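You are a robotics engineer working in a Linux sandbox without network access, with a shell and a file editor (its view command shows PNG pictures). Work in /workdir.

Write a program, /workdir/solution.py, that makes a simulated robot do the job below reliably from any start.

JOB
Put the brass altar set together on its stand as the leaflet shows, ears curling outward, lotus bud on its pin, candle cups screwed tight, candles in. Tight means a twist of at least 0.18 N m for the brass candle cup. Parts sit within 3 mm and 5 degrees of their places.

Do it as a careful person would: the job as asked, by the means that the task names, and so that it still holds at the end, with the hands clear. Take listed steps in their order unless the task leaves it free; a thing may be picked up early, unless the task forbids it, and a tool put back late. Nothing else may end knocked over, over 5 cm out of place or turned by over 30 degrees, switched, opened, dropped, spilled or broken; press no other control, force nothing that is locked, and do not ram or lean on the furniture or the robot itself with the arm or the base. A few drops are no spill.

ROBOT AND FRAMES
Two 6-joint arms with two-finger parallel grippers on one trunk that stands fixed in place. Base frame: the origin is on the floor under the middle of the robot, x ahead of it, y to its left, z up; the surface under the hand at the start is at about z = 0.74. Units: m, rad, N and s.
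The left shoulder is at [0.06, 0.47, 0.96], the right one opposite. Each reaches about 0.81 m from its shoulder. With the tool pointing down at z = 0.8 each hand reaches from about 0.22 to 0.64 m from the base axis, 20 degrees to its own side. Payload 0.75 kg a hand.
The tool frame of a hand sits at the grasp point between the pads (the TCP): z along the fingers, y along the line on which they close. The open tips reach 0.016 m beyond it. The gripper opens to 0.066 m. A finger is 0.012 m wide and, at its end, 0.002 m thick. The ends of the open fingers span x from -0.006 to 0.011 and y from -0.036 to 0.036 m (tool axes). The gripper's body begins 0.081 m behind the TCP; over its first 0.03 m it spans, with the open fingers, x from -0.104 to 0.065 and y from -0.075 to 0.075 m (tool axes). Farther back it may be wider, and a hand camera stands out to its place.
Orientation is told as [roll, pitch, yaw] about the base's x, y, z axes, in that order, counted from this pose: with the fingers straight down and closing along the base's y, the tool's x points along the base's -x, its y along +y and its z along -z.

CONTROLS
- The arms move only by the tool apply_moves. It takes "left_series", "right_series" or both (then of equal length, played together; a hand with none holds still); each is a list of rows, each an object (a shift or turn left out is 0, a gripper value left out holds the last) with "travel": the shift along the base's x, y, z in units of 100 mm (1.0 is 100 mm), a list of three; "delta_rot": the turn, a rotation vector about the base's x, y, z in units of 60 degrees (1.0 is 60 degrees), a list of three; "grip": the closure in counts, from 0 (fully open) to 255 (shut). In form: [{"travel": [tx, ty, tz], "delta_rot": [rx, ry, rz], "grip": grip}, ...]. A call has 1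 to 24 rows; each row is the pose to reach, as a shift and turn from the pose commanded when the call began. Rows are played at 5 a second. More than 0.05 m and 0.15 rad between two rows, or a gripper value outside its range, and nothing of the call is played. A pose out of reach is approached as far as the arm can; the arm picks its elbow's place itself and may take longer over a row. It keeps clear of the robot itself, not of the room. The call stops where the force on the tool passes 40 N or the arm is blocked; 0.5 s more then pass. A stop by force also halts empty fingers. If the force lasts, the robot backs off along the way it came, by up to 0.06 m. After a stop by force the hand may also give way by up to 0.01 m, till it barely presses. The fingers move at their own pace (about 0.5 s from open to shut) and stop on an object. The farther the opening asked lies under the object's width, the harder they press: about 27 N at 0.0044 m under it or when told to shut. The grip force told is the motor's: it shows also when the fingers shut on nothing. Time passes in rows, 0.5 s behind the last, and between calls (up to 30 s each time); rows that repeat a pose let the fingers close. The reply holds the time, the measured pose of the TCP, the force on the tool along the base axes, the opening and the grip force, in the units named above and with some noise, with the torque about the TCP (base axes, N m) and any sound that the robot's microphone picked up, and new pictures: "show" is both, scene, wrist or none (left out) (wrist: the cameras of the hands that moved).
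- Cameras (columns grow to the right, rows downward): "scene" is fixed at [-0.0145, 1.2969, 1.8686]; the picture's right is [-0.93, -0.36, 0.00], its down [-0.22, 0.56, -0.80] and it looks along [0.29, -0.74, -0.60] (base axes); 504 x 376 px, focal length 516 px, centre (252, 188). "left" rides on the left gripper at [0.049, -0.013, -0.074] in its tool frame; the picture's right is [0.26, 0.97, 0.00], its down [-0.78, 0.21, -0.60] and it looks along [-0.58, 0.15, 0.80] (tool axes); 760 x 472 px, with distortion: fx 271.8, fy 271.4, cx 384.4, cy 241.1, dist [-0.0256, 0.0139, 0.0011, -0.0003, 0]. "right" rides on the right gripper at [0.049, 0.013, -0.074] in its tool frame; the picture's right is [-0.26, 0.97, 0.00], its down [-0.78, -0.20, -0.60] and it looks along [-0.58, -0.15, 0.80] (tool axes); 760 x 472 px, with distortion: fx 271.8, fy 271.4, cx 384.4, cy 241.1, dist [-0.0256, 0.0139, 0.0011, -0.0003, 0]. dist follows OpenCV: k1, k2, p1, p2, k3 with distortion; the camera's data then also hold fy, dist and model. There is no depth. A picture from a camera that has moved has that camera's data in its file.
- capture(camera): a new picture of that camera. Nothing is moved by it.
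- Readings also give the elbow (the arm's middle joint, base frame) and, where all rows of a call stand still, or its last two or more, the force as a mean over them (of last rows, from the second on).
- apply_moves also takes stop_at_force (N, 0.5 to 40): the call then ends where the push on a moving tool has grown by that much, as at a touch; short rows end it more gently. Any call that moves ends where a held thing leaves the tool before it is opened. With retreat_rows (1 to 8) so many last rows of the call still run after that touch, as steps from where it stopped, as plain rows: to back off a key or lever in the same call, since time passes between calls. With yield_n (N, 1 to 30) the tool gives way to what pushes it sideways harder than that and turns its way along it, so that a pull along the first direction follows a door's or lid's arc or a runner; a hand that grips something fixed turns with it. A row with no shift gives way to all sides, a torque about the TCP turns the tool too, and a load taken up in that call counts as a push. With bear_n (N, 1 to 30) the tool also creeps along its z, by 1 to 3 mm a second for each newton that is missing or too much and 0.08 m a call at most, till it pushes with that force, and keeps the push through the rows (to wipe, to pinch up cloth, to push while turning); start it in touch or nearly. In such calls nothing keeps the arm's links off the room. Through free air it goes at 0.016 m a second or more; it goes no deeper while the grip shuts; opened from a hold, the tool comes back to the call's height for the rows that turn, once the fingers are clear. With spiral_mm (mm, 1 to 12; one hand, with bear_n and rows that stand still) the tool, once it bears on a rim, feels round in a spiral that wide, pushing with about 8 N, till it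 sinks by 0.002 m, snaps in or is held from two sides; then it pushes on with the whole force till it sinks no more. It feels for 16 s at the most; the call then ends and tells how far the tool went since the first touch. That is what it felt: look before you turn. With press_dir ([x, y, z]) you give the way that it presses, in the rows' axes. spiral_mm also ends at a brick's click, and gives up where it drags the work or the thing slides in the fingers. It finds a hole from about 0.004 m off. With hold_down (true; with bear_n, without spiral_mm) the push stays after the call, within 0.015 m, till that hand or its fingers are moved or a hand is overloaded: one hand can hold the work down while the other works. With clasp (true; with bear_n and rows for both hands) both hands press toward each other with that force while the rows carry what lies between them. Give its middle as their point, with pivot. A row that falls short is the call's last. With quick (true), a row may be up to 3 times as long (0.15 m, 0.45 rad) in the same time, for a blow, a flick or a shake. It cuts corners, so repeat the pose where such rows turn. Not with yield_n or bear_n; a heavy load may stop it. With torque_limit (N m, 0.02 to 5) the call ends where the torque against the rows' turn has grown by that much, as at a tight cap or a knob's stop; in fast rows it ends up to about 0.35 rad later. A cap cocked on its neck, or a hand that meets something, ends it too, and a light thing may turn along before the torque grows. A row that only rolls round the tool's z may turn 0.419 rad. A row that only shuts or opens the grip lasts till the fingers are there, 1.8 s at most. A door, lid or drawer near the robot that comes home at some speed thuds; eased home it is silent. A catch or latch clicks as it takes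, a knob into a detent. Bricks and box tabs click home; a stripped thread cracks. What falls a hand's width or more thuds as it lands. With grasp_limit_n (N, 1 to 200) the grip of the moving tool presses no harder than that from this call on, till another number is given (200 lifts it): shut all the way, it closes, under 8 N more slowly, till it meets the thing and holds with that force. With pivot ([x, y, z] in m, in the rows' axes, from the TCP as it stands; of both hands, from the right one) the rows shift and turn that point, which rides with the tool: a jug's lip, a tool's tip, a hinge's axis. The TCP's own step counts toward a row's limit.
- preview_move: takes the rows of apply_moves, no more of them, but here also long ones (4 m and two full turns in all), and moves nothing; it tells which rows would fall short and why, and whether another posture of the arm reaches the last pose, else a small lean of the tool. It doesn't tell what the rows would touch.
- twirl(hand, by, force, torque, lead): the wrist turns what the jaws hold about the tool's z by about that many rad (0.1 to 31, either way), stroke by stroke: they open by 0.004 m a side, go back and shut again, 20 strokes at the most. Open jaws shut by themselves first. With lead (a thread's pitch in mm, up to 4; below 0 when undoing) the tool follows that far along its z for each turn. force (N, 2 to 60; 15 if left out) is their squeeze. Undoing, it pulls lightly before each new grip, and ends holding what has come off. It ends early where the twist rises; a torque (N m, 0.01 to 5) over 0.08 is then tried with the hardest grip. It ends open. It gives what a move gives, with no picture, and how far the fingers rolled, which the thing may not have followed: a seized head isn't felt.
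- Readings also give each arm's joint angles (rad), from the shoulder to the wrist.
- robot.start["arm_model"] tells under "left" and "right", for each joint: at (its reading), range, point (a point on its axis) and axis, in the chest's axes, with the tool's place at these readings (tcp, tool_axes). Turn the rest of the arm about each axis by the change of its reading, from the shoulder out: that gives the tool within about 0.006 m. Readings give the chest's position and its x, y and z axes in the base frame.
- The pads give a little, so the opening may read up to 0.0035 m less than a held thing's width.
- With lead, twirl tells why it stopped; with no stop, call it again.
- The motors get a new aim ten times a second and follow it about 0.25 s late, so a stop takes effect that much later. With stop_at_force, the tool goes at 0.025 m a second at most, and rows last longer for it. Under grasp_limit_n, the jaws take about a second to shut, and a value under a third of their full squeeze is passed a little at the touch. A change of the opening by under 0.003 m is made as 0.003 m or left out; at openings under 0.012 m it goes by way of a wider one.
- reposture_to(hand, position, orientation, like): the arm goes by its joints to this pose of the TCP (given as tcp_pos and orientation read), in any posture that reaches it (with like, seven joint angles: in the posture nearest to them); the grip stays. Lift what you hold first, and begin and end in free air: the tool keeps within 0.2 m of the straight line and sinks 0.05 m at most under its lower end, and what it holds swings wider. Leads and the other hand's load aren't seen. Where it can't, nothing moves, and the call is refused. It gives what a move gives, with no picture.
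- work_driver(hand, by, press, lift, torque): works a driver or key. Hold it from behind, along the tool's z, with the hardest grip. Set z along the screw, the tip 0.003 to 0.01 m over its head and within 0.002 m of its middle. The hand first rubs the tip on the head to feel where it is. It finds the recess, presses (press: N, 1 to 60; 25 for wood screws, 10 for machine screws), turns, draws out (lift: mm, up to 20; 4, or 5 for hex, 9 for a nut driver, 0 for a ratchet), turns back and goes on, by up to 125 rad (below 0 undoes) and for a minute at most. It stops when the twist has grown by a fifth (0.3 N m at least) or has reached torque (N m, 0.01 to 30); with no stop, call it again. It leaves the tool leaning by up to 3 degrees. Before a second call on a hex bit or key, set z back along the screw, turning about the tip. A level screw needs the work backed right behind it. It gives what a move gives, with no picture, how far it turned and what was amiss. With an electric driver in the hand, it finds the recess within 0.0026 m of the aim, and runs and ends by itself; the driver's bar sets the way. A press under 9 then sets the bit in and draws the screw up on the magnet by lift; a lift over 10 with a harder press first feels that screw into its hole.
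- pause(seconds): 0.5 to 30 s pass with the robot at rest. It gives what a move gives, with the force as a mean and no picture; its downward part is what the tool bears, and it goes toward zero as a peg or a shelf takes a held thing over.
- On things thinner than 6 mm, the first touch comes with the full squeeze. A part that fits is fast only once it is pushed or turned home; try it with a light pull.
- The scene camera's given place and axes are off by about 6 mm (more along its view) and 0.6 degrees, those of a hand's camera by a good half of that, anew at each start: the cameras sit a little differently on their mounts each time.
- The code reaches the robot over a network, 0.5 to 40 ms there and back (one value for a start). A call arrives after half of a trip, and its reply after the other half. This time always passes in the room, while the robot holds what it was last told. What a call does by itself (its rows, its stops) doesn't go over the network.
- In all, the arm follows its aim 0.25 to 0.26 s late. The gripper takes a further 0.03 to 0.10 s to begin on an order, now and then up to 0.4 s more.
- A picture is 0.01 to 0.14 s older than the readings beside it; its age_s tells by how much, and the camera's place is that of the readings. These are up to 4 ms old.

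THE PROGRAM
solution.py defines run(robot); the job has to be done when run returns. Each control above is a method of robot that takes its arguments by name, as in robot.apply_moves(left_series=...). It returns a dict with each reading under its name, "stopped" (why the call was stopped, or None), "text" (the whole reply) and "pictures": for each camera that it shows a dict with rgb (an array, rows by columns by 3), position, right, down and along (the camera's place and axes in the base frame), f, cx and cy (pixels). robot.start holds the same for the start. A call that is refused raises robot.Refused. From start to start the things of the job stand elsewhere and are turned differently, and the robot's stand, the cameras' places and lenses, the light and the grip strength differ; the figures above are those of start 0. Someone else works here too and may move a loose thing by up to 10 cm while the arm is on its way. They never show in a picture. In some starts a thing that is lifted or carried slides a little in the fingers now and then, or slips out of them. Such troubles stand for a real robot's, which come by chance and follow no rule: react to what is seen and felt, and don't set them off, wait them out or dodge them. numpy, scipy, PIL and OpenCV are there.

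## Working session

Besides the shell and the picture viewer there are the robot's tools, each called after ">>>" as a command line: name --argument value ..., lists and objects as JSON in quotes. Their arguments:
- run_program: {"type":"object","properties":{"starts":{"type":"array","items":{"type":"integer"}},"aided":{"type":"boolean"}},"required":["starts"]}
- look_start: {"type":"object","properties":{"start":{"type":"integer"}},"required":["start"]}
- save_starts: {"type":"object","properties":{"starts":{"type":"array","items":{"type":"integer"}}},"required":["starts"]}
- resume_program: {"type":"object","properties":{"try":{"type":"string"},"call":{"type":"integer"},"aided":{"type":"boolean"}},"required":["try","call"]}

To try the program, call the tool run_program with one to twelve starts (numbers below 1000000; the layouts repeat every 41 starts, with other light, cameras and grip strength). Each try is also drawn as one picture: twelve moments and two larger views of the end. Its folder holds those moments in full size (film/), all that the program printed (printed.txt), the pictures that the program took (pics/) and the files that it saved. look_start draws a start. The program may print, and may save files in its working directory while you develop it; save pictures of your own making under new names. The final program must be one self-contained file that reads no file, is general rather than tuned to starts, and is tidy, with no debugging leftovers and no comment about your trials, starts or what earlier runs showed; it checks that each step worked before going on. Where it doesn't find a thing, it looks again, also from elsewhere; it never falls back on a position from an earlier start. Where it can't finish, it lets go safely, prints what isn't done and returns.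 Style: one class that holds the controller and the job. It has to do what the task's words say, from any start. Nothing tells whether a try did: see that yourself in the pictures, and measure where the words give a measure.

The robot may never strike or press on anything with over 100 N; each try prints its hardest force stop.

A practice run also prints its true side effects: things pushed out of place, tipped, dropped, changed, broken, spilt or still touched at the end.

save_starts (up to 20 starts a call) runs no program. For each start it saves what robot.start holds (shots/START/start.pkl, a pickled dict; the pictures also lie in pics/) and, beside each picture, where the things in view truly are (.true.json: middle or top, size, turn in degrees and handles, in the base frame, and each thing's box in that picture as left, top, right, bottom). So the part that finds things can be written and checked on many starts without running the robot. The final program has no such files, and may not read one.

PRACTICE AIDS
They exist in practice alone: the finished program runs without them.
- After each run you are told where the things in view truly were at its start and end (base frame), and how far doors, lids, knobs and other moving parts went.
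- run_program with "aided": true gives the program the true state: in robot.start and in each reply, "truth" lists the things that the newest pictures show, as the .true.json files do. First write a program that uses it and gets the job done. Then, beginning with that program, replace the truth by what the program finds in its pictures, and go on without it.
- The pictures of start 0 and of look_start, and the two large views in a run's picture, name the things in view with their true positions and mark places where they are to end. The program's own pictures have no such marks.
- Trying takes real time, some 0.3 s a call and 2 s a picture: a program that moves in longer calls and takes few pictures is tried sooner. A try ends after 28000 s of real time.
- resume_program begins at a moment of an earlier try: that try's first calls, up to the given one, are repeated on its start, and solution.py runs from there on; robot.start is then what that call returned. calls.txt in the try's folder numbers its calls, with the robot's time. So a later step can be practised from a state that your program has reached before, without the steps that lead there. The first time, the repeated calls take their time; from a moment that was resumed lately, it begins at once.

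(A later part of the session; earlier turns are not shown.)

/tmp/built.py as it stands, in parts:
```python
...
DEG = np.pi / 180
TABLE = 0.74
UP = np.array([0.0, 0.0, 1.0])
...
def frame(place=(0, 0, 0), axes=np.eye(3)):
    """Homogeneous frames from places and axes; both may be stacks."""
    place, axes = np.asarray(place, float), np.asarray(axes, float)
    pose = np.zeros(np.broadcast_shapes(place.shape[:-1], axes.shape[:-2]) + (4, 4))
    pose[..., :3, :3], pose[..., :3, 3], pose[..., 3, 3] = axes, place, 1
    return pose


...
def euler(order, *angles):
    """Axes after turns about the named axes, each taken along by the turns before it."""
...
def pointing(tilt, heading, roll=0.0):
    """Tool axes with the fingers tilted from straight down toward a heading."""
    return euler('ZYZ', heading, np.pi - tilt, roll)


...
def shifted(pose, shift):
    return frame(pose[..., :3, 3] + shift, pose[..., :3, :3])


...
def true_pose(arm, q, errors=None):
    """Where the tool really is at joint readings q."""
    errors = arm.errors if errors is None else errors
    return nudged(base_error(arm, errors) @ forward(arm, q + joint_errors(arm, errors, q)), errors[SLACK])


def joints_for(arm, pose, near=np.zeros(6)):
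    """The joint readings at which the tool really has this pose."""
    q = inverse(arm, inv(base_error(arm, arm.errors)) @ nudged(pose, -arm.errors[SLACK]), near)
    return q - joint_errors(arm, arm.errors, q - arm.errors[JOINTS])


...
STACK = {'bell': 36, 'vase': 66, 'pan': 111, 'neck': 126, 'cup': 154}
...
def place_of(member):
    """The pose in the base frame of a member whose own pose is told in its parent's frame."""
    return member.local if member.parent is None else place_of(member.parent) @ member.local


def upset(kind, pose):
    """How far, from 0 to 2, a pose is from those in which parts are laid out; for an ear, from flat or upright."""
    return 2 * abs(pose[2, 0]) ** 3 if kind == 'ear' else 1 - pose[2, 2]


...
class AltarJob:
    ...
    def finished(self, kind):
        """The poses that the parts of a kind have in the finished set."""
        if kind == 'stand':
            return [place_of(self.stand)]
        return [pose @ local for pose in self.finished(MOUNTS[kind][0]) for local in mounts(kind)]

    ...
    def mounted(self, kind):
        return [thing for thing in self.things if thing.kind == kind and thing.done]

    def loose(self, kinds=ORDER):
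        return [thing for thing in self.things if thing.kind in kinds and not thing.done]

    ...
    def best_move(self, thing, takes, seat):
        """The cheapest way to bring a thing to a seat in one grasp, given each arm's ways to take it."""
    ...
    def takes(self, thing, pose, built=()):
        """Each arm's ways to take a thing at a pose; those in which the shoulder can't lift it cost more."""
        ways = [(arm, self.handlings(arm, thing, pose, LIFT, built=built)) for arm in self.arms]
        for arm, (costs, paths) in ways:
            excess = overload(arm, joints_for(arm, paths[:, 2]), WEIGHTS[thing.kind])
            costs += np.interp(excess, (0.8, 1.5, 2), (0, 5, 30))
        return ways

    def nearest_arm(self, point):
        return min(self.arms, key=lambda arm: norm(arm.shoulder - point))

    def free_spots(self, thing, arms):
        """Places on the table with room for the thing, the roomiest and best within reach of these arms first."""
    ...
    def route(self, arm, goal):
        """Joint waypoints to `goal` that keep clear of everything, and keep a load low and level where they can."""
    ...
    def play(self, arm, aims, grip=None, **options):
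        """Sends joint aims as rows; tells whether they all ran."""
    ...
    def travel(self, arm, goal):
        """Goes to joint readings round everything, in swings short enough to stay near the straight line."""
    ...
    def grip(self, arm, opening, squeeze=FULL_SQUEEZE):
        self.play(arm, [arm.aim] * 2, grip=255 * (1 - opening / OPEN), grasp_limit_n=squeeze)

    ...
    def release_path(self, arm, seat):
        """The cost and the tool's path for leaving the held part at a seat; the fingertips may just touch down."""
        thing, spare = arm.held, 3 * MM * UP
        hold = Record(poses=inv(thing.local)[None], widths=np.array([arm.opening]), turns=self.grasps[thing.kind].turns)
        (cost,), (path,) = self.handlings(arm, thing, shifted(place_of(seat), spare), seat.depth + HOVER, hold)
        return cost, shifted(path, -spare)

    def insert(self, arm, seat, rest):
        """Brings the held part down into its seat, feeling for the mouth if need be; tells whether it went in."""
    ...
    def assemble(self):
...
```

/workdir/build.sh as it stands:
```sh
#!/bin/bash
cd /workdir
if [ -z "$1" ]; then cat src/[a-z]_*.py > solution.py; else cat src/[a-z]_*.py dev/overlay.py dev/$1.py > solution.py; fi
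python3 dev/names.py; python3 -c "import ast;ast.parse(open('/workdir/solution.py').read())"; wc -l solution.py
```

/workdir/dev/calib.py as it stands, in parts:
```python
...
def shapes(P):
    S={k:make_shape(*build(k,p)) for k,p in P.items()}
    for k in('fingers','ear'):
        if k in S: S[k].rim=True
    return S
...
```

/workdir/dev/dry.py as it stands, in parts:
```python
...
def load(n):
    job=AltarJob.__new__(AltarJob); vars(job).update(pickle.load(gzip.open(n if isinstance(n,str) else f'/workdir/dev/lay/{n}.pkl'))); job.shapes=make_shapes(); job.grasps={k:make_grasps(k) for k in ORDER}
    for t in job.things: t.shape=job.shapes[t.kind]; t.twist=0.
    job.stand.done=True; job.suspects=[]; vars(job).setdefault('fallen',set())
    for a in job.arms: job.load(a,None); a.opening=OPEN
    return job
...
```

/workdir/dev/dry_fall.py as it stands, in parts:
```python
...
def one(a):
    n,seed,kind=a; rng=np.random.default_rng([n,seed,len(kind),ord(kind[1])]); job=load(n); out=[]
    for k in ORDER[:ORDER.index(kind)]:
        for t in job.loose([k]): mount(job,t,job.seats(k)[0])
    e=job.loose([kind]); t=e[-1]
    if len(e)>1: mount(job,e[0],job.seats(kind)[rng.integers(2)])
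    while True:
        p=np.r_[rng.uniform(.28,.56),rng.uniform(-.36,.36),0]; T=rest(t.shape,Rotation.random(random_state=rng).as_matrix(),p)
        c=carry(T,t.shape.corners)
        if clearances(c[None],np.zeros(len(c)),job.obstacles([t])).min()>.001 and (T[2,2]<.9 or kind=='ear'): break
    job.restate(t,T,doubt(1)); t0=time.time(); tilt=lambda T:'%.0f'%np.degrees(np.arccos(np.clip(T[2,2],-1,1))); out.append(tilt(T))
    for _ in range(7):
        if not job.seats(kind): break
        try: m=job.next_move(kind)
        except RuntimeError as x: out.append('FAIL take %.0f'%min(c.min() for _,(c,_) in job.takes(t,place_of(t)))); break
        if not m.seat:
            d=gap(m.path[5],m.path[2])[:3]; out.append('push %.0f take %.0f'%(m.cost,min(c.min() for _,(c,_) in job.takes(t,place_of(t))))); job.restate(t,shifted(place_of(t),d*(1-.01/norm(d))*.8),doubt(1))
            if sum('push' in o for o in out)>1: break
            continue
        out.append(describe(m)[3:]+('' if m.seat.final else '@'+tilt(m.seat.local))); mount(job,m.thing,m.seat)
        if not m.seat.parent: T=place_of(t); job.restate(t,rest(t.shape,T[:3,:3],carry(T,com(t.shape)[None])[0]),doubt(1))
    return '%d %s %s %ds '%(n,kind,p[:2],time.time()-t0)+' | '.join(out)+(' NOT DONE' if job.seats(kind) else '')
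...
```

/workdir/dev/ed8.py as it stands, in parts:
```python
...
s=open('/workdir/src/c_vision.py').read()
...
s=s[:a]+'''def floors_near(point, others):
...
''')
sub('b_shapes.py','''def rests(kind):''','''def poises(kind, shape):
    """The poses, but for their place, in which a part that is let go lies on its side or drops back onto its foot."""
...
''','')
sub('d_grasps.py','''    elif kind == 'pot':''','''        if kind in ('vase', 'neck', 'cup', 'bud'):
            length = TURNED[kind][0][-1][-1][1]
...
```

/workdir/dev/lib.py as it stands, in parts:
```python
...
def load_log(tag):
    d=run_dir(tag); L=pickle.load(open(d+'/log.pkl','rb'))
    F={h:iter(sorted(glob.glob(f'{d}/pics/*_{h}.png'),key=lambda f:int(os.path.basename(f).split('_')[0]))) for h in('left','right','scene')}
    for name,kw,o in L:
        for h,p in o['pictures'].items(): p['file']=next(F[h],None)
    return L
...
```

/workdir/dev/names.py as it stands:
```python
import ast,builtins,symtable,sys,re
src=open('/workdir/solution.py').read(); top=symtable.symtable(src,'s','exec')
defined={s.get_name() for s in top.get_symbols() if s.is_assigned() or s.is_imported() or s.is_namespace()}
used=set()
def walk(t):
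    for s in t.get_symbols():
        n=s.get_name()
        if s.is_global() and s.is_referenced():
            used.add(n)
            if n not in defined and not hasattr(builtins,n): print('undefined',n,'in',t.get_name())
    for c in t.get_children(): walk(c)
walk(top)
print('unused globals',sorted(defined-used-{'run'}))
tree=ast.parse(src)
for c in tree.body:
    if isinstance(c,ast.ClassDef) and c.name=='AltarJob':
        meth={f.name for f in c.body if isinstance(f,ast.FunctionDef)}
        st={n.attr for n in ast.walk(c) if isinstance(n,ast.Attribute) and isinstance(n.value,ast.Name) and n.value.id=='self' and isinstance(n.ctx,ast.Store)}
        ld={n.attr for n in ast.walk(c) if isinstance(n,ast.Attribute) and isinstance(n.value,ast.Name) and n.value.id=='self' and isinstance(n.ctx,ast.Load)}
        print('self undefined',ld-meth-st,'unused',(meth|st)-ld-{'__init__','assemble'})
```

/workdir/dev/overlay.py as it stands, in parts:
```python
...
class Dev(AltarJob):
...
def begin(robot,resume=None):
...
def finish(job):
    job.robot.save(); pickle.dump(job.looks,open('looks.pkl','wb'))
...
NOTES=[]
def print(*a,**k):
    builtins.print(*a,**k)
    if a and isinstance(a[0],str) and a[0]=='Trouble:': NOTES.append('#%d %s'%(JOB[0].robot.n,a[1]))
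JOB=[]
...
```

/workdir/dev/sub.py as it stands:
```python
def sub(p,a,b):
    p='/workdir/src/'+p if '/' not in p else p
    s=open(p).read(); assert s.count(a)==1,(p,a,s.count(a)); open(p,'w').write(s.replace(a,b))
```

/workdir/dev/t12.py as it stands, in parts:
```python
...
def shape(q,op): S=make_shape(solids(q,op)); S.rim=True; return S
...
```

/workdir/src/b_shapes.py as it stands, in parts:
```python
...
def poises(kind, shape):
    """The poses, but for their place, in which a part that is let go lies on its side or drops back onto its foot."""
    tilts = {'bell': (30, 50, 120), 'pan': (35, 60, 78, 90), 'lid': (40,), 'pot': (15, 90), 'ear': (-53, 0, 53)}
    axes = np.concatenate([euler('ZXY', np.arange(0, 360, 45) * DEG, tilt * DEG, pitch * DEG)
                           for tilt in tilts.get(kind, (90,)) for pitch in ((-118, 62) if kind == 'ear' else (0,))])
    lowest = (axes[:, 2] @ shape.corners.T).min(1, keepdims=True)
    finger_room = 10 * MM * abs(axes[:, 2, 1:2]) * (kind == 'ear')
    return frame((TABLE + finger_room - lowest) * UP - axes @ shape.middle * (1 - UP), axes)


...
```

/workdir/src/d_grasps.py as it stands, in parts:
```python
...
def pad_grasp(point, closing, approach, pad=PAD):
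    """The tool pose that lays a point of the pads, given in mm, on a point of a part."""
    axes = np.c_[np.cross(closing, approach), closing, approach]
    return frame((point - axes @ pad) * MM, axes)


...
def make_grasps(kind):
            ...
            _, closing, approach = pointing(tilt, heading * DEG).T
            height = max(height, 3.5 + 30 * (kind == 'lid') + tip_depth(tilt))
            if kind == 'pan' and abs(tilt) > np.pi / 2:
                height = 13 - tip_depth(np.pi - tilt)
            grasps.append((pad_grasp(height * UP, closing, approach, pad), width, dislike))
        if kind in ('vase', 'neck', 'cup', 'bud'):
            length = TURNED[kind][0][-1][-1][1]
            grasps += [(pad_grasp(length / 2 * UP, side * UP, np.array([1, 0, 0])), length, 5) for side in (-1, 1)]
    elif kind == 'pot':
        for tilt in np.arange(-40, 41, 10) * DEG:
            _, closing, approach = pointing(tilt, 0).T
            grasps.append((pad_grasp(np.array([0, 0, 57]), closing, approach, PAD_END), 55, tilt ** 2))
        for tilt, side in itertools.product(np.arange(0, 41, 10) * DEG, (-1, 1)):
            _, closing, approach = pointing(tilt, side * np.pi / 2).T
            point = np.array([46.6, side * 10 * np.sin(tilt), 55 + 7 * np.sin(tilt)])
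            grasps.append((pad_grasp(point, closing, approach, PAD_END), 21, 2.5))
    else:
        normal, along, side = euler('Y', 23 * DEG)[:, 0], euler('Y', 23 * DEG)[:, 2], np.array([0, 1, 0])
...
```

```bash
cd /workdir/dev; sleep 400; pkill -f dry_fall; tail -n +65 /tmp/fall0.txt | grep -E 'NOT|push' | cut -c1-150; wc -l /tmp/fall0.txt; python3 - <<'E'
from sub import sub
sub('b_shapes.py','''    tilts = {'bell': (30, 50, 120), 'pan': (35, 60, 78, 90), 'lid': (40,), 'pot': (15, 90), 'ear': (-53, 0, 53)}
    axes = np.concatenate([euler('ZXY', np.arange(0, 360, 45) * DEG, tilt * DEG, pitch * DEG)
                           for tilt in tilts.get(kind, (90,)) for pitch in ((-118, 62) if kind == 'ear' else (0,))])
''','''    rolls = {'bell': (30, 50, 120), 'pan': (35, 60, 78, 90), 'lid': (0, 40), 'pot': (15, 90), 'ear': (-53, 0, 53)}
    pitches = {'lid': (0, 40), 'ear': (-118, 62)}
    axes = np.concatenate([euler('ZXY', np.arange(0, 360, 45) * DEG, roll * DEG, pitch * DEG)
                           for roll in rolls.get(kind, (90,)) for pitch in pitches.get(kind, (0,))])
''')
sub('d_grasps.py','''    elif kind == 'pot':
        for tilt in np.arange(-40''','''        if kind == 'lid':
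            grasps += [(pad_grasp(9 * UP, *pointing(tilt * DEG, 0).T[1:]), 53, 6) for tilt in range(70, 111, 10)]
    elif kind == 'pot':
        for tilt in np.arange(-40''')
E
sed -e "s/Rotation.random(random_state=rng).as_matrix()/euler('ZY',rng.uniform(0,6.3),136*DEG)/" dry_fall.py > dry_lid.py; (nohup python3 dry_lid.py 0 lid > /tmp/fall1.txt 2>&1 &); sleep 150; cat /tmp/fall1.txt
```

```text
7 vase [ 0.38 -0.08] 87s 75 | push 11 take 100 | R> 15.2@90 | R 0.5
7 pot [0.32 0.16] 77s 92 | push 20 take 100 | push 20 take 100 NOT DONE
7 lid [ 0.53 -0.26] 105s 120 | push 23 take 100 | push 6 take 100 NOT DONE
8 lid [ 0.43 -0.15] 31s 119 | FAIL take 100 NOT DONE
101 /tmp/fall0.txt
```

```bash
sleep 500; cat /tmp/fall1.txt; ls /workdir/runs/047_start70/ck; cat /workdir/dev/e18.py /workdir/dev/e13.py
```

```text
0 lid [ 0.34 -0.32] 216s 136 | push 20 take 100 | push 17 take 1 NOT DONE
1 lid [0.45 0.29] 79s 136 | L> 10.7@40 | R 0.2
2 lid [ 0.36 -0.32] 74s 136 | R> 10.8@40 | R 0.4
3 lid [ 0.46 -0.17] 216s 136 | push 28 take 100 | push 19 take 100 NOT DONE
4 lid [ 0.48 -0.13] 215s 137 | push 22 take 100 | push 20 take 100 NOT DONE
5 lid [0.42 0.17] 237s 136 | push 3 take 1 | push 3 take 100 NOT DONE
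6 lid [0.28 0.04] 41s 136 | R> 8.4@40 | R 0.7
1118.pkl
1222.pkl
1270.pkl
1308.pkl
1394.pkl
1435.pkl
1476.pkl
1560.pkl
class Drop(Dev):
    def put(s,arm,seat):
        t=arm.held
        if seat.final and t.kind in s.drop:
            s.drop.remove(t.kind); c,p=s.release_path(arm,seat); way=s.route(arm,joints_for(arm,p[5],joints_for(arm,p[2])))
            Q=np.vstack([np.linspace(a,b,12) for a,b in zip([arm.q,*way],way)]); z=true_pose(arm,Q)[:,2,3]; i=np.argmax(z>min(.84,z.max()-.01))
            s.travel(arm,Q[i]); print('FORCED DROP',t.kind,place_of(t)[:3,3]*1e3); s.play(arm,np.linspace(arm.aim,arm.aim+np.array([0,0,0,0,-25,20])*DEG,5)[1:],grip=0); s.robot.pause(seconds=2); s.grip(arm,0)
            raise RuntimeError('forced drop of '+t.kind)
        return Dev.put(s,arm,seat)
def run(robot):
    job=begin(robot); job.__class__=Drop; rng=np.random.default_rng(int(abs(robot.start['left_tcp_pos'][0])*1e5))
    job.drop=list(rng.choice(['bell','vase','pan','neck','cup'],2,replace=False))+list(rng.choice(['pot','ear','lid','bud','candle'],2,replace=False)); print(job.drop)
    play_out(job,job.assemble)
def run(robot):
    job=begin(robot); play_out(job,job.assemble)
```

```bash
pkill -f dry_lid; cd /workdir; cat > dev/e20.py <<'E'
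class Drop(Dev):
    def put(s,arm,seat):
        t=arm.held
        if seat.final and t.kind=='ear' and s.mounted('ear') and s.drop:
            s.drop-=1; c,p=s.release_path(arm,seat); way=s.route(arm,joints_for(arm,p[5],joints_for(arm,p[2])))
            Q=np.vstack([np.linspace(a,b,12) for a,b in zip([arm.q,*way],way)]); z=true_pose(arm,Q)[:,2,3]; i=np.argmax(z>min(.83,z.max()-.01))
            s.travel(arm,Q[i]); print('FORCED DROP',t.kind,place_of(t)[:3,3]*1e3); s.play(arm,np.linspace(arm.aim,arm.aim+np.array([0,0,0,0,-15,20])*DEG,5)[1:],grip=0); s.robot.pause(seconds=2); s.grip(arm,0)
            raise RuntimeError('forced drop')
        return Dev.put(s,arm,seat)
    def seats(s,kind): return Dev.seats(s,kind) if kind in('pot','ear','lid') else []
    def obstacles(s,*a,**k):
        return Dev.obstacles(s,*a,**k)+[(s.shapes[kind],pose) for kind in STACK for pose in s.finished(kind) if s.table is not None]
    def early_move(s,t): return None
    def next_move(s,kind):
        if kind=='lid' and s.flip:
            s.flip=False; t=s.loose(['lid'])[0]; takes=s.takes(t,place_of(t)); A=euler('ZY',np.arange(0,360,30)*DEG,108*DEG)
            P=frame((TABLE+.03-(A[:,2]@t.shape.corners.T).min(1,keepdims=True))*UP,A)
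            m=min((s.best_move(t,takes,Record(parent=None,local=shifted(p,spot),depth=0.,final=False)) for spot in s.free_spots(t,[s.nearest_arm(place_of(t)[:3,3])])[:5] for p in P),key=cost_of)
            if m.cost<30: NOTES.append('flip lid'); return m
        m=Dev.next_move(s,kind)
        if m.seat and kind!='pot': NOTES.append('%s%s %.1f%s'%(kind[0],m.arm.side[0].upper(),upset(kind,place_of(m.thing)),'' if m.seat.final else '>H' if m.seat.parent else '>%.1f'%upset(kind,m.seat.local)))
        return m
STEPS=30
def run(robot):
    job=begin(robot); job.__class__=Drop; job.drop=2; job.flip=True
    JOB.append(job)
    try: job.assemble()
    except Exception: traceback.print_exc(file=__import__('sys').stdout); NOTES.append(traceback.format_exc()[-300:])
    print('\n'*1800,end=''); print('; '.join(NOTES)[:900],[t.kind for t in job.things if t.done]); finish(job)
E
./build.sh e20
```

```text
unused globals ['play_out']
self undefined set() unused set()
2123 solution.py
```

>>> run_program --starts '[0,2,3,6,10,14]' --aided true

```text
start 0: the program ran to its end; ended at 1361 s after 888 calls; force stops 0; side effects: none; picture: runs/048_start0/film.png
truly, at the start (base frame, m): brass bell piece middle [0.353, 0.228, 0.755], turned -74.0 degrees; brass vase piece middle [0.646, -0.092, 0.763], turned -54.0 degrees; brass drip pan middle [0.6, 0.219, 0.747], turned 90.0 degrees; brass neck piece middle [0.459, 0.185, 0.752], turned -142.0 degrees; red altar candle middle [0.401, -0.297, 0.775], turned -97.0 degrees; brass censer ear middle [0.498, -0.296, 0.748], turned -154.0 degrees; brass bell piece middle [0.587, -0.522, 0.755], turned 46.0 degrees; brass vase piece middle [0.348, 0.143, 0.763], turned 39.0 degrees; brass drip pan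 middle [0.556, -0.422, 0.747], turned 161.0 degrees; brass neck piece middle [0.628, -0.273, 0.752], turned 147.0 degrees; red altar candle middle [0.396, -0.341, 0.775], turned -97.0 degrees; brass censer ear middle [0.382, -0.46, 0.774], turned -97.0 degrees; brass censer pot middle [0.374, 0.052, 0.777], turned -167.0 degrees; brass censer lid middle [0.359, -0.05, 0.765], turned -147.0 degrees; brass lotus bud middle [0.402, -0.176, 0.758], turned 36.0 degrees; brass candle cup middle [0.401, 0.386, 0.757], turned 57.0 degrees
truly, at the end (base frame, m): brass bell piece middle [0.353, 0.228, 0.755], turned -74.0 degrees; brass vase piece middle [0.646, -0.092, 0.763], turned -54.0 degrees; brass drip pan middle [0.6, 0.219, 0.747], turned 90.0 degrees; brass neck piece middle [0.459, 0.185, 0.752], turned -142.0 degrees; brass censer ear middle [0.529, 0.022, 0.846], turned 91.0 degrees; brass bell piece middle [0.587, -0.522, 0.755], turned 46.0 degrees; brass vase piece middle [0.348, 0.143, 0.763], turned 39.0 degrees; brass drip pan middle [0.556, -0.422, 0.747], turned 161.0 degrees; brass neck piece middle [0.628, -0.273, 0.752], turned 147.0 degrees; red altar candle middle [0.398, -0.34, 0.775], turned -96.0 degrees; brass censer ear middle [0.531, -0.101, 0.846], turned -89.0 degrees; brass censer pot middle [0.53, -0.039, 0.807], turned -89.0 degrees; brass censer lid middle [0.53, -0.038, 0.862], turned -89.0 degrees; brass lotus bud middle [0.402, -0.176, 0.758], turned 36.0 degrees; brass candle cup middle [0.401, 0.386, 0.757], turned 57.0 degrees; brass candle cup middle [0.512, 0.231, 0.757], turned 174.0 degrees
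yaw -89.0 
CK #884 t=1356 rss 362 
    swing #885 right q [34 23 75 -8 56 16] miss [ 0.5  0.2 -0.4  0.1  0.5 -0.2]
    swing #886 right q [23 10 83 -5 63 10] miss [-0.2  0.1 -0.1 -0.2  0.1  0.4]
    swing #887 right q [11 -2 92 -3 69  5] miss [-0.3 -0.2  0.2  0.2 -0.3 -0.1]
    swing #888 right q [  0 -15 100   0  75   0] miss [-0.1  0.1  0.   0.1  0.  -0.1]
Not done: bell not in its place, vase not in its place, pan not in its place, neck not in its place, cup not in its place, bud not in its place, candle not in its place.








































































































































































































































































































































































































































































































































































































































































































































































































































































































































































































































































































































































































































































































































































































































































































































































































































































































































































































































































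eR 0.0; eR 0.0>H; eR 0.0; #229 forced drop; eR 1.4>0.3; eR 0.0; #424 forced drop; eR 1.4>0.3; eR 0.0; flip lid; lR 1.7>0.2; lR 0.0 ['stand', 'pot', 'ear', 'ear', 'lid']

start 2: the program ran to its end; ended at 1176 s after 779 calls; force stops 0; side effects: none; picture: runs/048_start2/film.png
truly, at the start (base frame, m): brass bell piece middle [0.235, 0.299, 0.755], turned 42.0 degrees; brass vase piece middle [0.544, -0.308, 0.763], turned 171.0 degrees; brass drip pan middle [0.546, 0.276, 0.747], turned -118.0 degrees; brass neck piece middle [0.361, 0.344, 0.752], turned -56.0 degrees; red altar candle middle [0.251, -0.248, 0.775], turned -95.0 degrees; brass censer ear middle [0.478, -0.248, 0.748], turned 104.0 degrees; brass bell piece middle [0.62, -0.383, 0.755], turned -94.0 degrees; brass vase piece middle [0.447, 0.368, 0.763], turned -84.0 degrees; brass drip pan middle [0.386, -0.435, 0.747], turned 130.0 degrees; brass neck piece middle [0.526, -0.188, 0.752], turned -178.0 degrees; red altar candle middle [0.247, -0.292, 0.775], turned -95.0 degrees; brass censer ear middle [0.236, -0.411, 0.774], turned -95.0 degrees; brass censer pot middle [0.274, 0.175, 0.777], turned 135.0 degrees; brass censer lid middle [0.311, 0.021, 0.765], turned 103.0 degrees; brass lotus bud middle [0.324, -0.175, 0.758], turned -79.0 degrees; brass candle cup middle [0.316, 0.414, 0.757], turned 41.0 degrees
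truly, at the end (base frame, m): brass bell piece middle [0.235, 0.299, 0.755], turned 42.0 degrees; brass vase piece middle [0.544, -0.308, 0.763], turned 171.0 degrees; brass drip pan middle [0.546, 0.276, 0.747], turned -118.0 degrees; brass neck piece middle [0.361, 0.344, 0.752], turned -56.0 degrees; red altar candle middle [0.248, -0.25, 0.775], turned -95.0 degrees; brass censer ear middle [0.431, 0.072, 0.846], turned 90.0 degrees; brass bell piece middle [0.62, -0.383, 0.755], turned -94.0 degrees; brass vase piece middle [0.447, 0.368, 0.763], turned -84.0 degrees; brass drip pan middle [0.386, -0.435, 0.747], turned 130.0 degrees; brass neck piece middle [0.526, -0.188, 0.752], turned -178.0 degrees; red altar candle middle [0.244, -0.294, 0.775], turned -95.0 degrees; brass censer ear middle [0.431, -0.051, 0.846], turned -90.0 degrees; brass censer pot middle [0.431, 0.01, 0.807], turned 90.0 degrees; brass censer lid middle [0.431, 0.011, 0.862], turned 90.0 degrees; brass lotus bud middle [0.324, -0.175, 0.758], turned -79.0 degrees; brass candle cup middle [0.316, 0.414, 0.757], turned 41.0 degrees
 #776 right q [ 37  22  74   7  61 -20] miss [ 0.5  0.3 -0.5  0.4  0.7 -0. ]
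    swing #777 right q [ 25  10  83   5  66 -13] miss [-0.1  0.  -0.   0.1  0.   0. ]
    swing #778 right q [12 -3 91  2 70 -7] miss [-0.1 -0.  -0.  -0.3 -0.1  0.2]
    swing #779 right q [  0 -15 100   0  75   0] miss [-0.3 -0.1  0.1  0.1 -0.1 -0.3]
Not done: bell not in its place, vase not in its place, pan not in its place, neck not in its place, cup not in its place, bud not in its place, candle not in its place.








































































































































































































































































































































































































































































































































































































































































































































































































































































































































































































































































































































































































































































































































































































































































































































































































































































































































































































































































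eR 0.0; eR 0.0>H; eR 0.0; #189 forced drop; eR 1.3>0.3; eR 0.0; #373 forced drop; push ear; eR 1.4>0.3; eR 0.0; flip lid; #695 the lid is not where it was; lR 0.0 ['stand', 'pot', 'lid', 'ear', 'ear']

start 3: the program ran to its end; ended at 1731 s after 1083 calls; force stops 0; side effects: none; picture: runs/048_start3/film.png
truly, at the start (base frame, m): brass bell piece middle [0.458, 0.347, 0.755], turned -43.0 degrees; brass vase piece middle [0.365, -0.086, 0.763], turned -30.0 degrees; brass drip pan middle [0.568, 0.311, 0.747], turned -21.0 degrees; brass neck piece middle [0.593, 0.071, 0.752], turned -128.0 degrees; red altar candle middle [0.315, -0.168, 0.775], turned -90.0 degrees; brass censer ear middle [0.499, -0.287, 0.748], turned -138.0 degrees; brass vase piece middle [0.6, 0.138, 0.763], turned -102.0 degrees; brass drip pan middle [0.682, -0.311, 0.747], turned -165.0 degrees; brass neck piece middle [0.247, -0.111, 0.752], turned 49.0 degrees; red altar candle middle [0.315, -0.212, 0.775], turned -90.0 degrees; brass censer ear middle [0.315, -0.331, 0.774], turned -90.0 degrees; brass censer pot middle [0.314, 0.189, 0.777], turned 4.0 degrees; brass censer lid middle [0.511, -0.198, 0.765], turned -168.0 degrees; brass lotus bud middle [0.375, 0.117, 0.758], turned -121.0 degrees; brass candle cup middle [0.344, 0.366, 0.757], turned -56.0 degrees; brass candle cup middle [0.25, 0.288, 0.757], turned -153.0 degrees
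truly, at the end (base frame, m): brass bell piece middle [0.458, 0.347, 0.755], turned -43.0 degrees; brass vase piece middle [0.365, -0.086, 0.763], turned -30.0 degrees; brass drip pan middle [0.568, 0.311, 0.747], turned -21.0 degrees; brass neck piece middle [0.593, 0.071, 0.752], turned -128.0 degrees; red altar candle middle [0.315, -0.166, 0.775], turned -90.0 degrees; brass censer ear middle [0.481, 0.122, 0.846], turned 90.0 degrees; brass bell piece middle [0.529, -0.396, 0.755], turned -63.0 degrees; brass vase piece middle [0.6, 0.138, 0.763], turned -102.0 degrees; brass drip pan middle [0.682, -0.311, 0.747], turned -165.0 degrees; brass neck piece middle [0.247, -0.111, 0.752], turned 49.0 degrees; red altar candle middle [0.315, -0.209, 0.775], turned -91.0 degrees; brass censer ear middle [0.481, -0.001, 0.846], turned -90.0 degrees; brass censer pot middle [0.481, 0.061, 0.807], turned -90.0 degrees; brass censer lid middle [0.457, -0.272, 0.756], turned 7.0 degrees; brass lotus bud middle [0.375, 0.117, 0.758], turned -121.0 degrees; brass candle cup middle [0.344, 0.366, 0.757], turned -56.0 degrees
t done: bell not in its place, vase not in its place, pan not in its place, neck not in its place, cup not in its place, lid not in its place, bud not in its place, candle not in its place.















































































































































































































































































































































































































































































































































































































































































































































































































































































































































































































































































































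
























































































































































































































































































































































































































































































































































































































































































































































eR 0.0>0.0; eL 0.0; eR 0.0>H; eR 0.0; #251 forced drop; eR 1.4>0.3; eR 0.0; #437 forced drop; eR 1.4>0.3; #519 the ear has slipped; eR 1.4>0.3; eR 0.0; flip lid; #832 no way found to bring the next lid to its place; #874 no way found to bring the next lid to its place; #917 no way found to bring the next lid to its place; #960 no way found to bring the next lid to its place; #1003 no way found to bring the next lid to its place; lR 1.7>0.2; #1076 the lid is not where it was ['stand', 'pot', 'ear', 'ear']

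start 6: the program ran to its end; ended at 1186 s after 703 calls; force stops 0; side effects: none; picture: runs/048_start6/film.png
truly, at the start (base frame, m): brass bell piece middle [0.369, 0.08, 0.755], turned 76.0 degrees; brass vase piece middle [0.243, -0.319, 0.763], turned 19.0 degrees; brass drip pan middle [0.511, 0.282, 0.747], turned 50.0 degrees; brass neck piece middle [0.593, -0.025, 0.752], turned 31.0 degrees; red altar candle middle [0.306, -0.22, 0.775], turned -91.0 degrees; brass censer ear middle [0.28, -0.11, 0.748], turned 169.0 degrees; brass bell piece middle [0.498, -0.223, 0.755], turned 79.0 degrees; brass vase piece middle [0.217, 0.243, 0.763], turned 142.0 degrees; brass drip pan middle [0.663, -0.228, 0.747], turned 168.0 degrees; brass neck piece middle [0.356, -0.152, 0.752], turned 93.0 degrees; red altar candle middle [0.306, -0.264, 0.775], turned -91.0 degrees; brass censer ear middle [0.304, -0.383, 0.774], turned -91.0 degrees; brass censer pot middle [0.349, 0.317, 0.777], turned -150.0 degrees; brass censer lid middle [0.354, -0.011, 0.765], turned -60.0 degrees; brass lotus bud middle [0.327, 0.181, 0.758], turned 146.0 degrees; brass candle cup middle [0.556, 0.37, 0.757], turned 67.0 degrees
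truly, at the end (base frame, m): brass bell piece middle [0.369, 0.08, 0.755], turned 76.0 degrees; brass vase piece middle [0.242, -0.318, 0.763], turned 19.0 degrees; brass drip pan middle [0.511, 0.282, 0.747], turned 50.0 degrees; brass neck piece middle [0.593, -0.025, 0.752], turned 31.0 degrees; red altar candle middle [0.307, -0.219, 0.775], turned -90.0 degrees; brass censer ear middle [0.48, 0.07, 0.846], turned 92.0 degrees; brass bell piece middle [0.498, -0.223, 0.755], turned 79.0 degrees; brass vase piece middle [0.217, 0.243, 0.763], turned 142.0 degrees; brass drip pan middle [0.663, -0.228, 0.747], turned 168.0 degrees; brass neck piece middle [0.356, -0.152, 0.752], turned 93.0 degrees; red altar candle middle [0.307, -0.263, 0.775], turned -90.0 degrees; brass censer ear middle [0.277, -0.317, 0.753], turned -92.0 degrees; brass censer pot middle [0.48, 0.009, 0.807], turned 90.0 degrees; brass censer lid middle [0.354, -0.011, 0.765], turned -60.0 degrees; brass lotus bud middle [0.327, 0.181, 0.758], turned 146.0 degrees; brass candle cup middle [0.556, 0.37, 0.757], turned 67.0 degrees
 [ 0.1 -0.   0.  -0.2 -0.  -0. ]
    swing #703 right q [  0 -15 100   0  75   0] miss [-0.1 -0.  -0.   0.3  0.2 -0.1]
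Not done: bell not in its place, vase not in its place, pan not in its place, neck not in its place, cup not in its place, ear not in its place, lid not in its place, bud not in its place, candle not in its place.








































































































































































































































































































































































































































































































































































































































































































































































































































































































































































































































































































































































































































































































































































































































































































































































































































































































































































































































































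eL 0.0; eR 0.0>H; eR 0.0; #184 forced drop; push ear; push ear; push ear; #503 no way found to bring the next ear to its place; #548 no way found to bring the next ear to its place; #592 no way found to bring the next ear to its place; #634 no way found to bring the next ear to its place; #699 no way found to bring the next ear to its place ['stand', 'pot', 'ear']

start 10: the program ran to its end; ended at 1627 s after 894 calls; force stops 0; side effects: altar ear1 on the floor; picture: runs/048_start10/film.png
truly, at the start (base frame, m): brass bell piece middle [0.341, 0.001, 0.755], turned 173.0 degrees; brass vase piece middle [0.556, -0.301, 0.763], turned -124.0 degrees; brass drip pan middle [0.576, 0.274, 0.747], turned -13.0 degrees; brass neck piece middle [0.574, 0.353, 0.752], turned -62.0 degrees; red altar candle middle [0.409, -0.268, 0.775], turned -90.0 degrees; brass censer ear middle [0.313, -0.269, 0.748], turned 95.0 degrees; brass bell piece middle [0.716, -0.402, 0.755], turned 63.0 degrees; brass vase piece middle [0.363, 0.214, 0.763], turned -42.0 degrees; brass drip pan middle [0.551, -0.5, 0.747], turned -177.0 degrees; brass neck piece middle [0.404, -0.111, 0.752], turned 147.0 degrees; red altar candle middle [0.409, -0.312, 0.775], turned -90.0 degrees; brass censer ear middle [0.408, -0.432, 0.774], turned -90.0 degrees; brass censer pot middle [0.464, 0.165, 0.777], turned 86.0 degrees; brass censer lid middle [0.44, -0.04, 0.765], turned 165.0 degrees; brass lotus bud middle [0.684, -0.173, 0.758], turned 76.0 degrees; brass candle cup middle [0.586, 0.428, 0.757], turned 66.0 degrees
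truly, at the end (base frame, m): brass bell piece middle [0.341, 0.001, 0.755], turned 173.0 degrees; brass vase piece middle [0.556, -0.301, 0.763], turned -124.0 degrees; brass drip pan middle [0.576, 0.274, 0.747], turned -13.0 degrees; brass neck piece middle [0.574, 0.353, 0.752], turned -62.0 degrees; red altar candle middle [0.409, -0.269, 0.775], turned -92.0 degrees; brass censer ear middle [0.58, 0.022, 0.846], turned 90.0 degrees; brass bell piece middle [0.716, -0.402, 0.755], turned 63.0 degrees; brass vase piece middle [0.363, 0.214, 0.763], turned -42.0 degrees; brass drip pan middle [0.551, -0.5, 0.747], turned -177.0 degrees; brass neck piece middle [0.404, -0.111, 0.752], turned 147.0 degrees; red altar candle middle [0.408, -0.313, 0.775], turned -92.0 degrees; brass censer pot middle [0.58, -0.04, 0.807], turned 90.0 degrees; brass censer lid middle [0.44, -0.04, 0.765], turned 165.0 degrees; brass lotus bud middle [0.684, -0.173, 0.758], turned 76.0 degrees; brass candle cup middle [0.586, 0.428, 0.757], turned 66.0 degrees; brass candle cup middle [0.472, 0.049, 0.757], turned 130.0 degrees
1)
CK #892 t=1594 rss 374 
Trouble: the next ear does not show
    swing #893 right q [ -7   3 107  24  53 -39] miss [ 0.1  0.   0.2 -0.  -0.1 -0. ]
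    swing #894 right q [  0 -15 100   0  75   0] miss [-0.1  0.  -0.   0.   0.   0.1]
Not done: bell not in its place, vase not in its place, pan not in its place, neck not in its place, cup not in its place, ear not in its place, lid not in its place, bud not in its place, candle not in its place.








































































































































































































































































































































































































































































































































































































































































































































































































































































































































































































































































































































































































































































































































































































































































































































































































































































































































































































































































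eR 0.0>0.0; eL 0.0; eR 0.0; #221 forced drop; eR 1.4>0.3; eL 0.0>0.0; eR 0.0; #439 forced drop; #576 the next ear does not show; #663 the next ear does not show; #751 the next ear does not show; #892 the next ear does not show ['stand', 'pot', 'ear']

start 14: the program ran to its end; ended at 1255 s after 821 calls; force stops 0; side effects: none; picture: runs/048_start14/film.png
truly, at the start (base frame, m): brass bell piece middle [0.649, 0.251, 0.755], turned 127.0 degrees; brass vase piece middle [0.636, -0.053, 0.763], turned 125.0 degrees; brass drip pan middle [0.462, 0.313, 0.747], turned 148.0 degrees; brass neck piece middle [0.486, 0.177, 0.752], turned 9.0 degrees; red altar candle middle [0.314, -0.297, 0.775], turned -65.0 degrees; brass censer ear middle [0.325, -0.22, 0.748], turned 56.0 degrees; brass bell piece middle [0.609, -0.51, 0.755], turned -16.0 degrees; brass vase piece middle [0.364, 0.237, 0.763], turned 163.0 degrees; brass drip pan middle [0.482, -0.444, 0.747], turned -2.0 degrees; brass neck piece middle [0.421, -0.183, 0.752], turned 85.0 degrees; red altar candle middle [0.333, -0.337, 0.775], turned -65.0 degrees; brass censer ear middle [0.383, -0.446, 0.774], turned -65.0 degrees; brass censer pot middle [0.358, 0.086, 0.777], turned -101.0 degrees; brass censer lid middle [0.352, -0.069, 0.765], turned -148.0 degrees; brass lotus bud middle [0.504, -0.265, 0.758], turned 133.0 degrees; brass candle cup middle [0.275, 0.069, 0.757], turned -135.0 degrees
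truly, at the end (base frame, m): brass bell piece middle [0.649, 0.251, 0.755], turned 127.0 degrees; brass vase piece middle [0.636, -0.053, 0.763], turned 125.0 degrees; brass drip pan middle [0.462, 0.313, 0.747], turned 148.0 degrees; brass neck piece middle [0.486, 0.177, 0.752], turned 9.0 degrees; red altar candle middle [0.315, -0.298, 0.775], turned -65.0 degrees; brass censer ear middle [0.53, 0.022, 0.846], turned 89.0 degrees; brass bell piece middle [0.609, -0.51, 0.755], turned -16.0 degrees; brass vase piece middle [0.364, 0.237, 0.763], turned 163.0 degrees; brass drip pan middle [0.487, -0.444, 0.747], turned -2.0 degrees; brass neck piece middle [0.421, -0.183, 0.752], turned 85.0 degrees; red altar candle middle [0.334, -0.338, 0.775], turned -65.0 degrees; brass censer ear middle [0.529, -0.101, 0.846], turned -91.0 degrees; brass censer pot middle [0.53, -0.04, 0.807], turned -91.0 degrees; brass censer lid middle [0.531, -0.039, 0.862], turned -90.0 degrees; brass lotus bud middle [0.43, -0.261, 0.758], turned 133.0 degrees; brass candle cup middle [0.275, 0.069, 0.757], turned -135.0 degrees
.1 | at [532.1 -41.1  98.4] lean 0.2 true [531. -39.] z[ 97. 147.] tilt 0 yaw -90.0 
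CK #818 t=1252 rss 361 
    swing #819 right q [ 31  18  81  11  52 -18] miss [ 0.3 -0.  -0.   0.2  0.3 -0.1]
    swing #820 right q [15  2 90  5 63 -9] miss [ 0.1  0.1 -0.3 -0.2  0.3  0.1]
    swing #821 right q [  0 -15 100   0  75   0] miss [-0.1  0.1 -0.  -0.1 -0.1  0.2]
Not done: bell not in its place, vase not in its place, pan not in its place, neck not in its place, cup not in its place, bud not in its place, candle not in its place.








































































































































































































































































































































































































































































































































































































































































































































































































































































































































































































































































































































































































































































































































































































































































































































































































































































































































































































































































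eR 0.0; eR 0.0; #160 forced drop; eR 1.4>H; eR 0.0; #296 forced drop; eR 1.4>0.3; eL 0.0>0.0; eR 0.0; flip lid; lR 1.7>0.2; lR 0.0 ['stand', 'pot', 'ear', 'ear', 'lid']
```

```bash
cd /workdir; grep -E '^(PICK|PUSH|SURVEY|Trouble|FORCED|CK)' runs/048_start6/printed.txt | sed -E 's/(bell|vase|pan|neck|cup|bud|candle)\([^)]*\) ?//g' | cut -c1-170 | tail -n +8 | head -24; echo; grep -E '^(PICK|PUSH|SURVEY|Trouble|FORCED|CK)' runs/048_start3/printed.txt | sed -E 's/(bell|vase|pan|neck|cup|bud|candle)\([^)]*\) ?//g' | cut -c1-170 | tail -22; grep 'look #107[0-9]' runs/048_start3/printed.txt | cut -c1-200; grep FORCED runs/048_start10/printed.txt
```

```text
CK #165 t=202 rss 287 
PICK ear right at [ 300.3 -369.8] cost 2.6 tilt 62 head -168 -> seat [477.3 -39.6]
FORCED DROP ear [ 301.6 -370.2  805.7]
Trouble: forced drop
SURVEY 2 cpu 108: holder(303,-301) lid(350,-11) ear(257,-281)
CK #256 t=343 rss 317 
PUSH ear right [ 256.9 -281.4  746.8] [ 15. -26.   0.] 48.913975717792276
SURVEY 3 cpu 94: holder(303,-301) lid(350,-11) ear(266,-299)
CK #338 t=493 rss 359 
PUSH ear right [ 265.5 -299.5  747. ] [  5.2 -29.5   0. ] 50.82651697597957
SURVEY 4 cpu 125: holder(303,-301) lid(350,-11) ear(270,-320)
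CK #422 t=646 rss 369 
PUSH ear right [ 269.6 -320.4  750.5] [-5.2 29.5  0. ] 50.70089138583187
SURVEY 5 cpu 113: holder(303,-301) lid(350,-11) ear(273,-299)
CK #503 t=796 rss 369 
Trouble: no way found to bring the next ear to its place
SURVEY 6 cpu 15: holder(303,-301) lid(350,-11) ear(273,-299) 
CK #548 t=873 rss 392 
Trouble: no way found to bring the next ear to its place
SURVEY 7 cpu 16: holder(303,-301) lid(350,-11) ear(273,-299) 
CK #592 t=947 rss 392 
Trouble: no way found to bring the next ear to its place
SURVEY 8 cpu 14: holder(303,-301) lid(350,-11) ear(273,-299) 
CK #634 t=1021 rss 392 

PICK ear right at [ 402.1 -298.6] cost 1.3 tilt 15 head -180 -> seat [482.2   6.4]
CK #728 t=1120 rss 333 
PICK lid right at [ 510.3 -202.8] cost 0.2 tilt 58 head 26 -> relay [ 430. -270.]
SURVEY 7 cpu 126: holder(314,-250) lid(473,66)
CK #832 t=1263 rss 336 
Trouble: no way found to bring the next lid to its place
SURVEY 8 cpu 12: holder(314,-250) lid(472,66) 
CK #874 t=1336 rss 353 
Trouble: no way found to bring the next lid to its place
SURVEY 9 cpu 13: holder(314,-250) lid(472,66) 
CK #917 t=1409 rss 353 
Trouble: no way found to bring the next lid to its place
SURVEY 10 cpu 13: holder(314,-250) lid(472,66) 
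CK #960 t=1481 rss 354 
Trouble: no way found to bring the next lid to its place
SURVEY 11 cpu 13: holder(314,-250) lid(472,66) 
CK #1003 t=1555 rss 354 
Trouble: no way found to bring the next lid to its place
SURVEY 12 cpu 117: holder(314,-250) lid(430,-266)
CK #1067 t=1683 rss 354 
PICK lid right at [ 430.4 -265.8] cost 9.5 tilt 47 head 167 -> relay [290.   -6.2]
Trouble: the lid is not where it was
  look #1074 lid sup 0.48 n249 sur 1.8 step [ 0.3 -0.2 -0.9  0.2  0.5 -0.3] | stand 0.76 1.3 | at [ 430.7 -266.1   38.3] lean 136.9 true [ 448. -266.] z[-26.  66.] tilt 137 yaw -13.0 
  look #1076 lid sup 0.27 n280 sur 2.8 step [-4.2 -0.4  0.1  0.1 -0.2 -0.1] | stand 0.76 1.6 | at [ 430.6 -266.    38.3] lean 136.9 true [ 453. -267.] z[-20.  65.] tilt 150 yaw -14.0 
FORCED DROP ear [ 412.4 -419.7  806.8]
FORCED DROP ear [289.7 115.  822.5]
```

View /workdir/runs/048_start6/film.png

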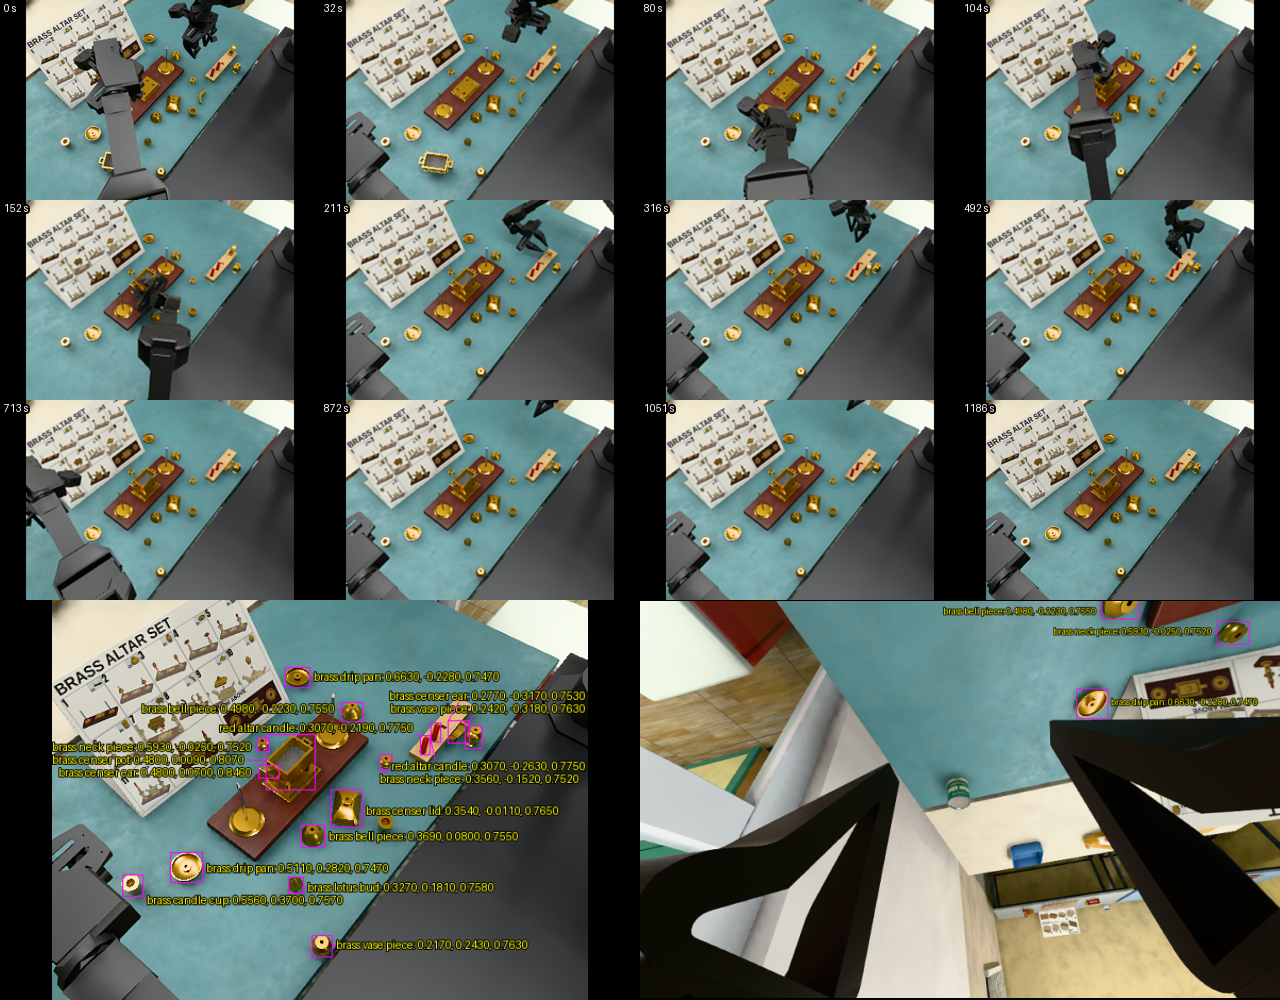

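```bash
cd /workdir/dev; ls *.py | tr '\n' ' '; cat > /tmp/s1.py <<'E'
import sys; sys.path.insert(0,'/workdir/dev')
from dry import *
job=load('/workdir/runs/048_start3/ck/832.pkl')
for t in job.things:
    if t.kind in('lid','pot'): print(t.kind,t.done,t.parent and t.parent.kind,place_of(t)[:3,3]*1e3,place_of(t)[2,:3])
L=load_log('048_start3')
print([(o['n'],list(o['pictures'])[0][0]) for n,k,o in L if 750<o['n']<=832 and o['pictures']])
E
python3 /tmp/s1.py
```

```text
base0.py base1.py bias.py calib.py crop.py drops.py dry.py dry_ear.py dry_fall.py dry_lid.py e10.py e11.py e12.py e13.py e14.py e15.py e16.py e17.py e18.py e19.py e20.py e5.py e6.py e7.py e8.py e9.py ear.py ear2.py ed1.py ed2.py ed3.py ed4.py ed5.py ed6.py ed7.py ed8.py ed9.py exp1.py exp2.py exp3.py exp4.py exp_base.py f1.py f2.py fa.py fb.py fc.py fd.py fe.py ff.py fg.py fg1.py final_v1.py final_v2.py final_v3.py geo.py lib.py lk.py logger.py models.py mont.py names.py ov.py overlay.py pv.py pv2.py qs.py rt.py seated.py seatlog.py show.py st.py stat.py sub.py t1.py t10.py t11.py t12.py t13.py t14.py t15.py t16.py t17.py t18.py t19.py t2.py t20.py t21.py t22.py t23.py t24.py t25.py t26.py t27.py t28.py t29.py t3.py t30.py t31.py t32.py t33.py t34.py t4.py t40.py t41.py t42.py t43.py t44.py t45.py t46.py t47.py t48.py t5.py t50.py t51.py t52.py t53.py t54.py t55.py t56.py t57.py t58.py t59.py t6.py t60.py t61.py t62.py t63.py t64.py t7.py t70.py t71.py t72.py t73.py t74.py t8.py t9.py top.py tr.py tune.py tune2.py vis.py w2.py why.py pot True stand [482.68  55.54 770.01] [-0. -0.  1.]
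lid False None [473.02  66.03 766.91] [0.03 0.11 0.99]
[(752, 'r'), (754, 'r'), (761, 'r'), (766, 'l'), (767, 'r'), (775, 'l'), (777, 'l'), (779, 'l'), (781, 'l'), (783, 'l'), (786, 'l'), (789, 'l'), (791, 'l'), (797, 'r'), (799, 'r'), (801, 'r'), (803, 'r'), (805, 'r'), (808, 'r'), (811, 'r'), (813, 'r'), (818, 'l'), (823, 'l'), (826, 'l'), (832, 'l')]
```

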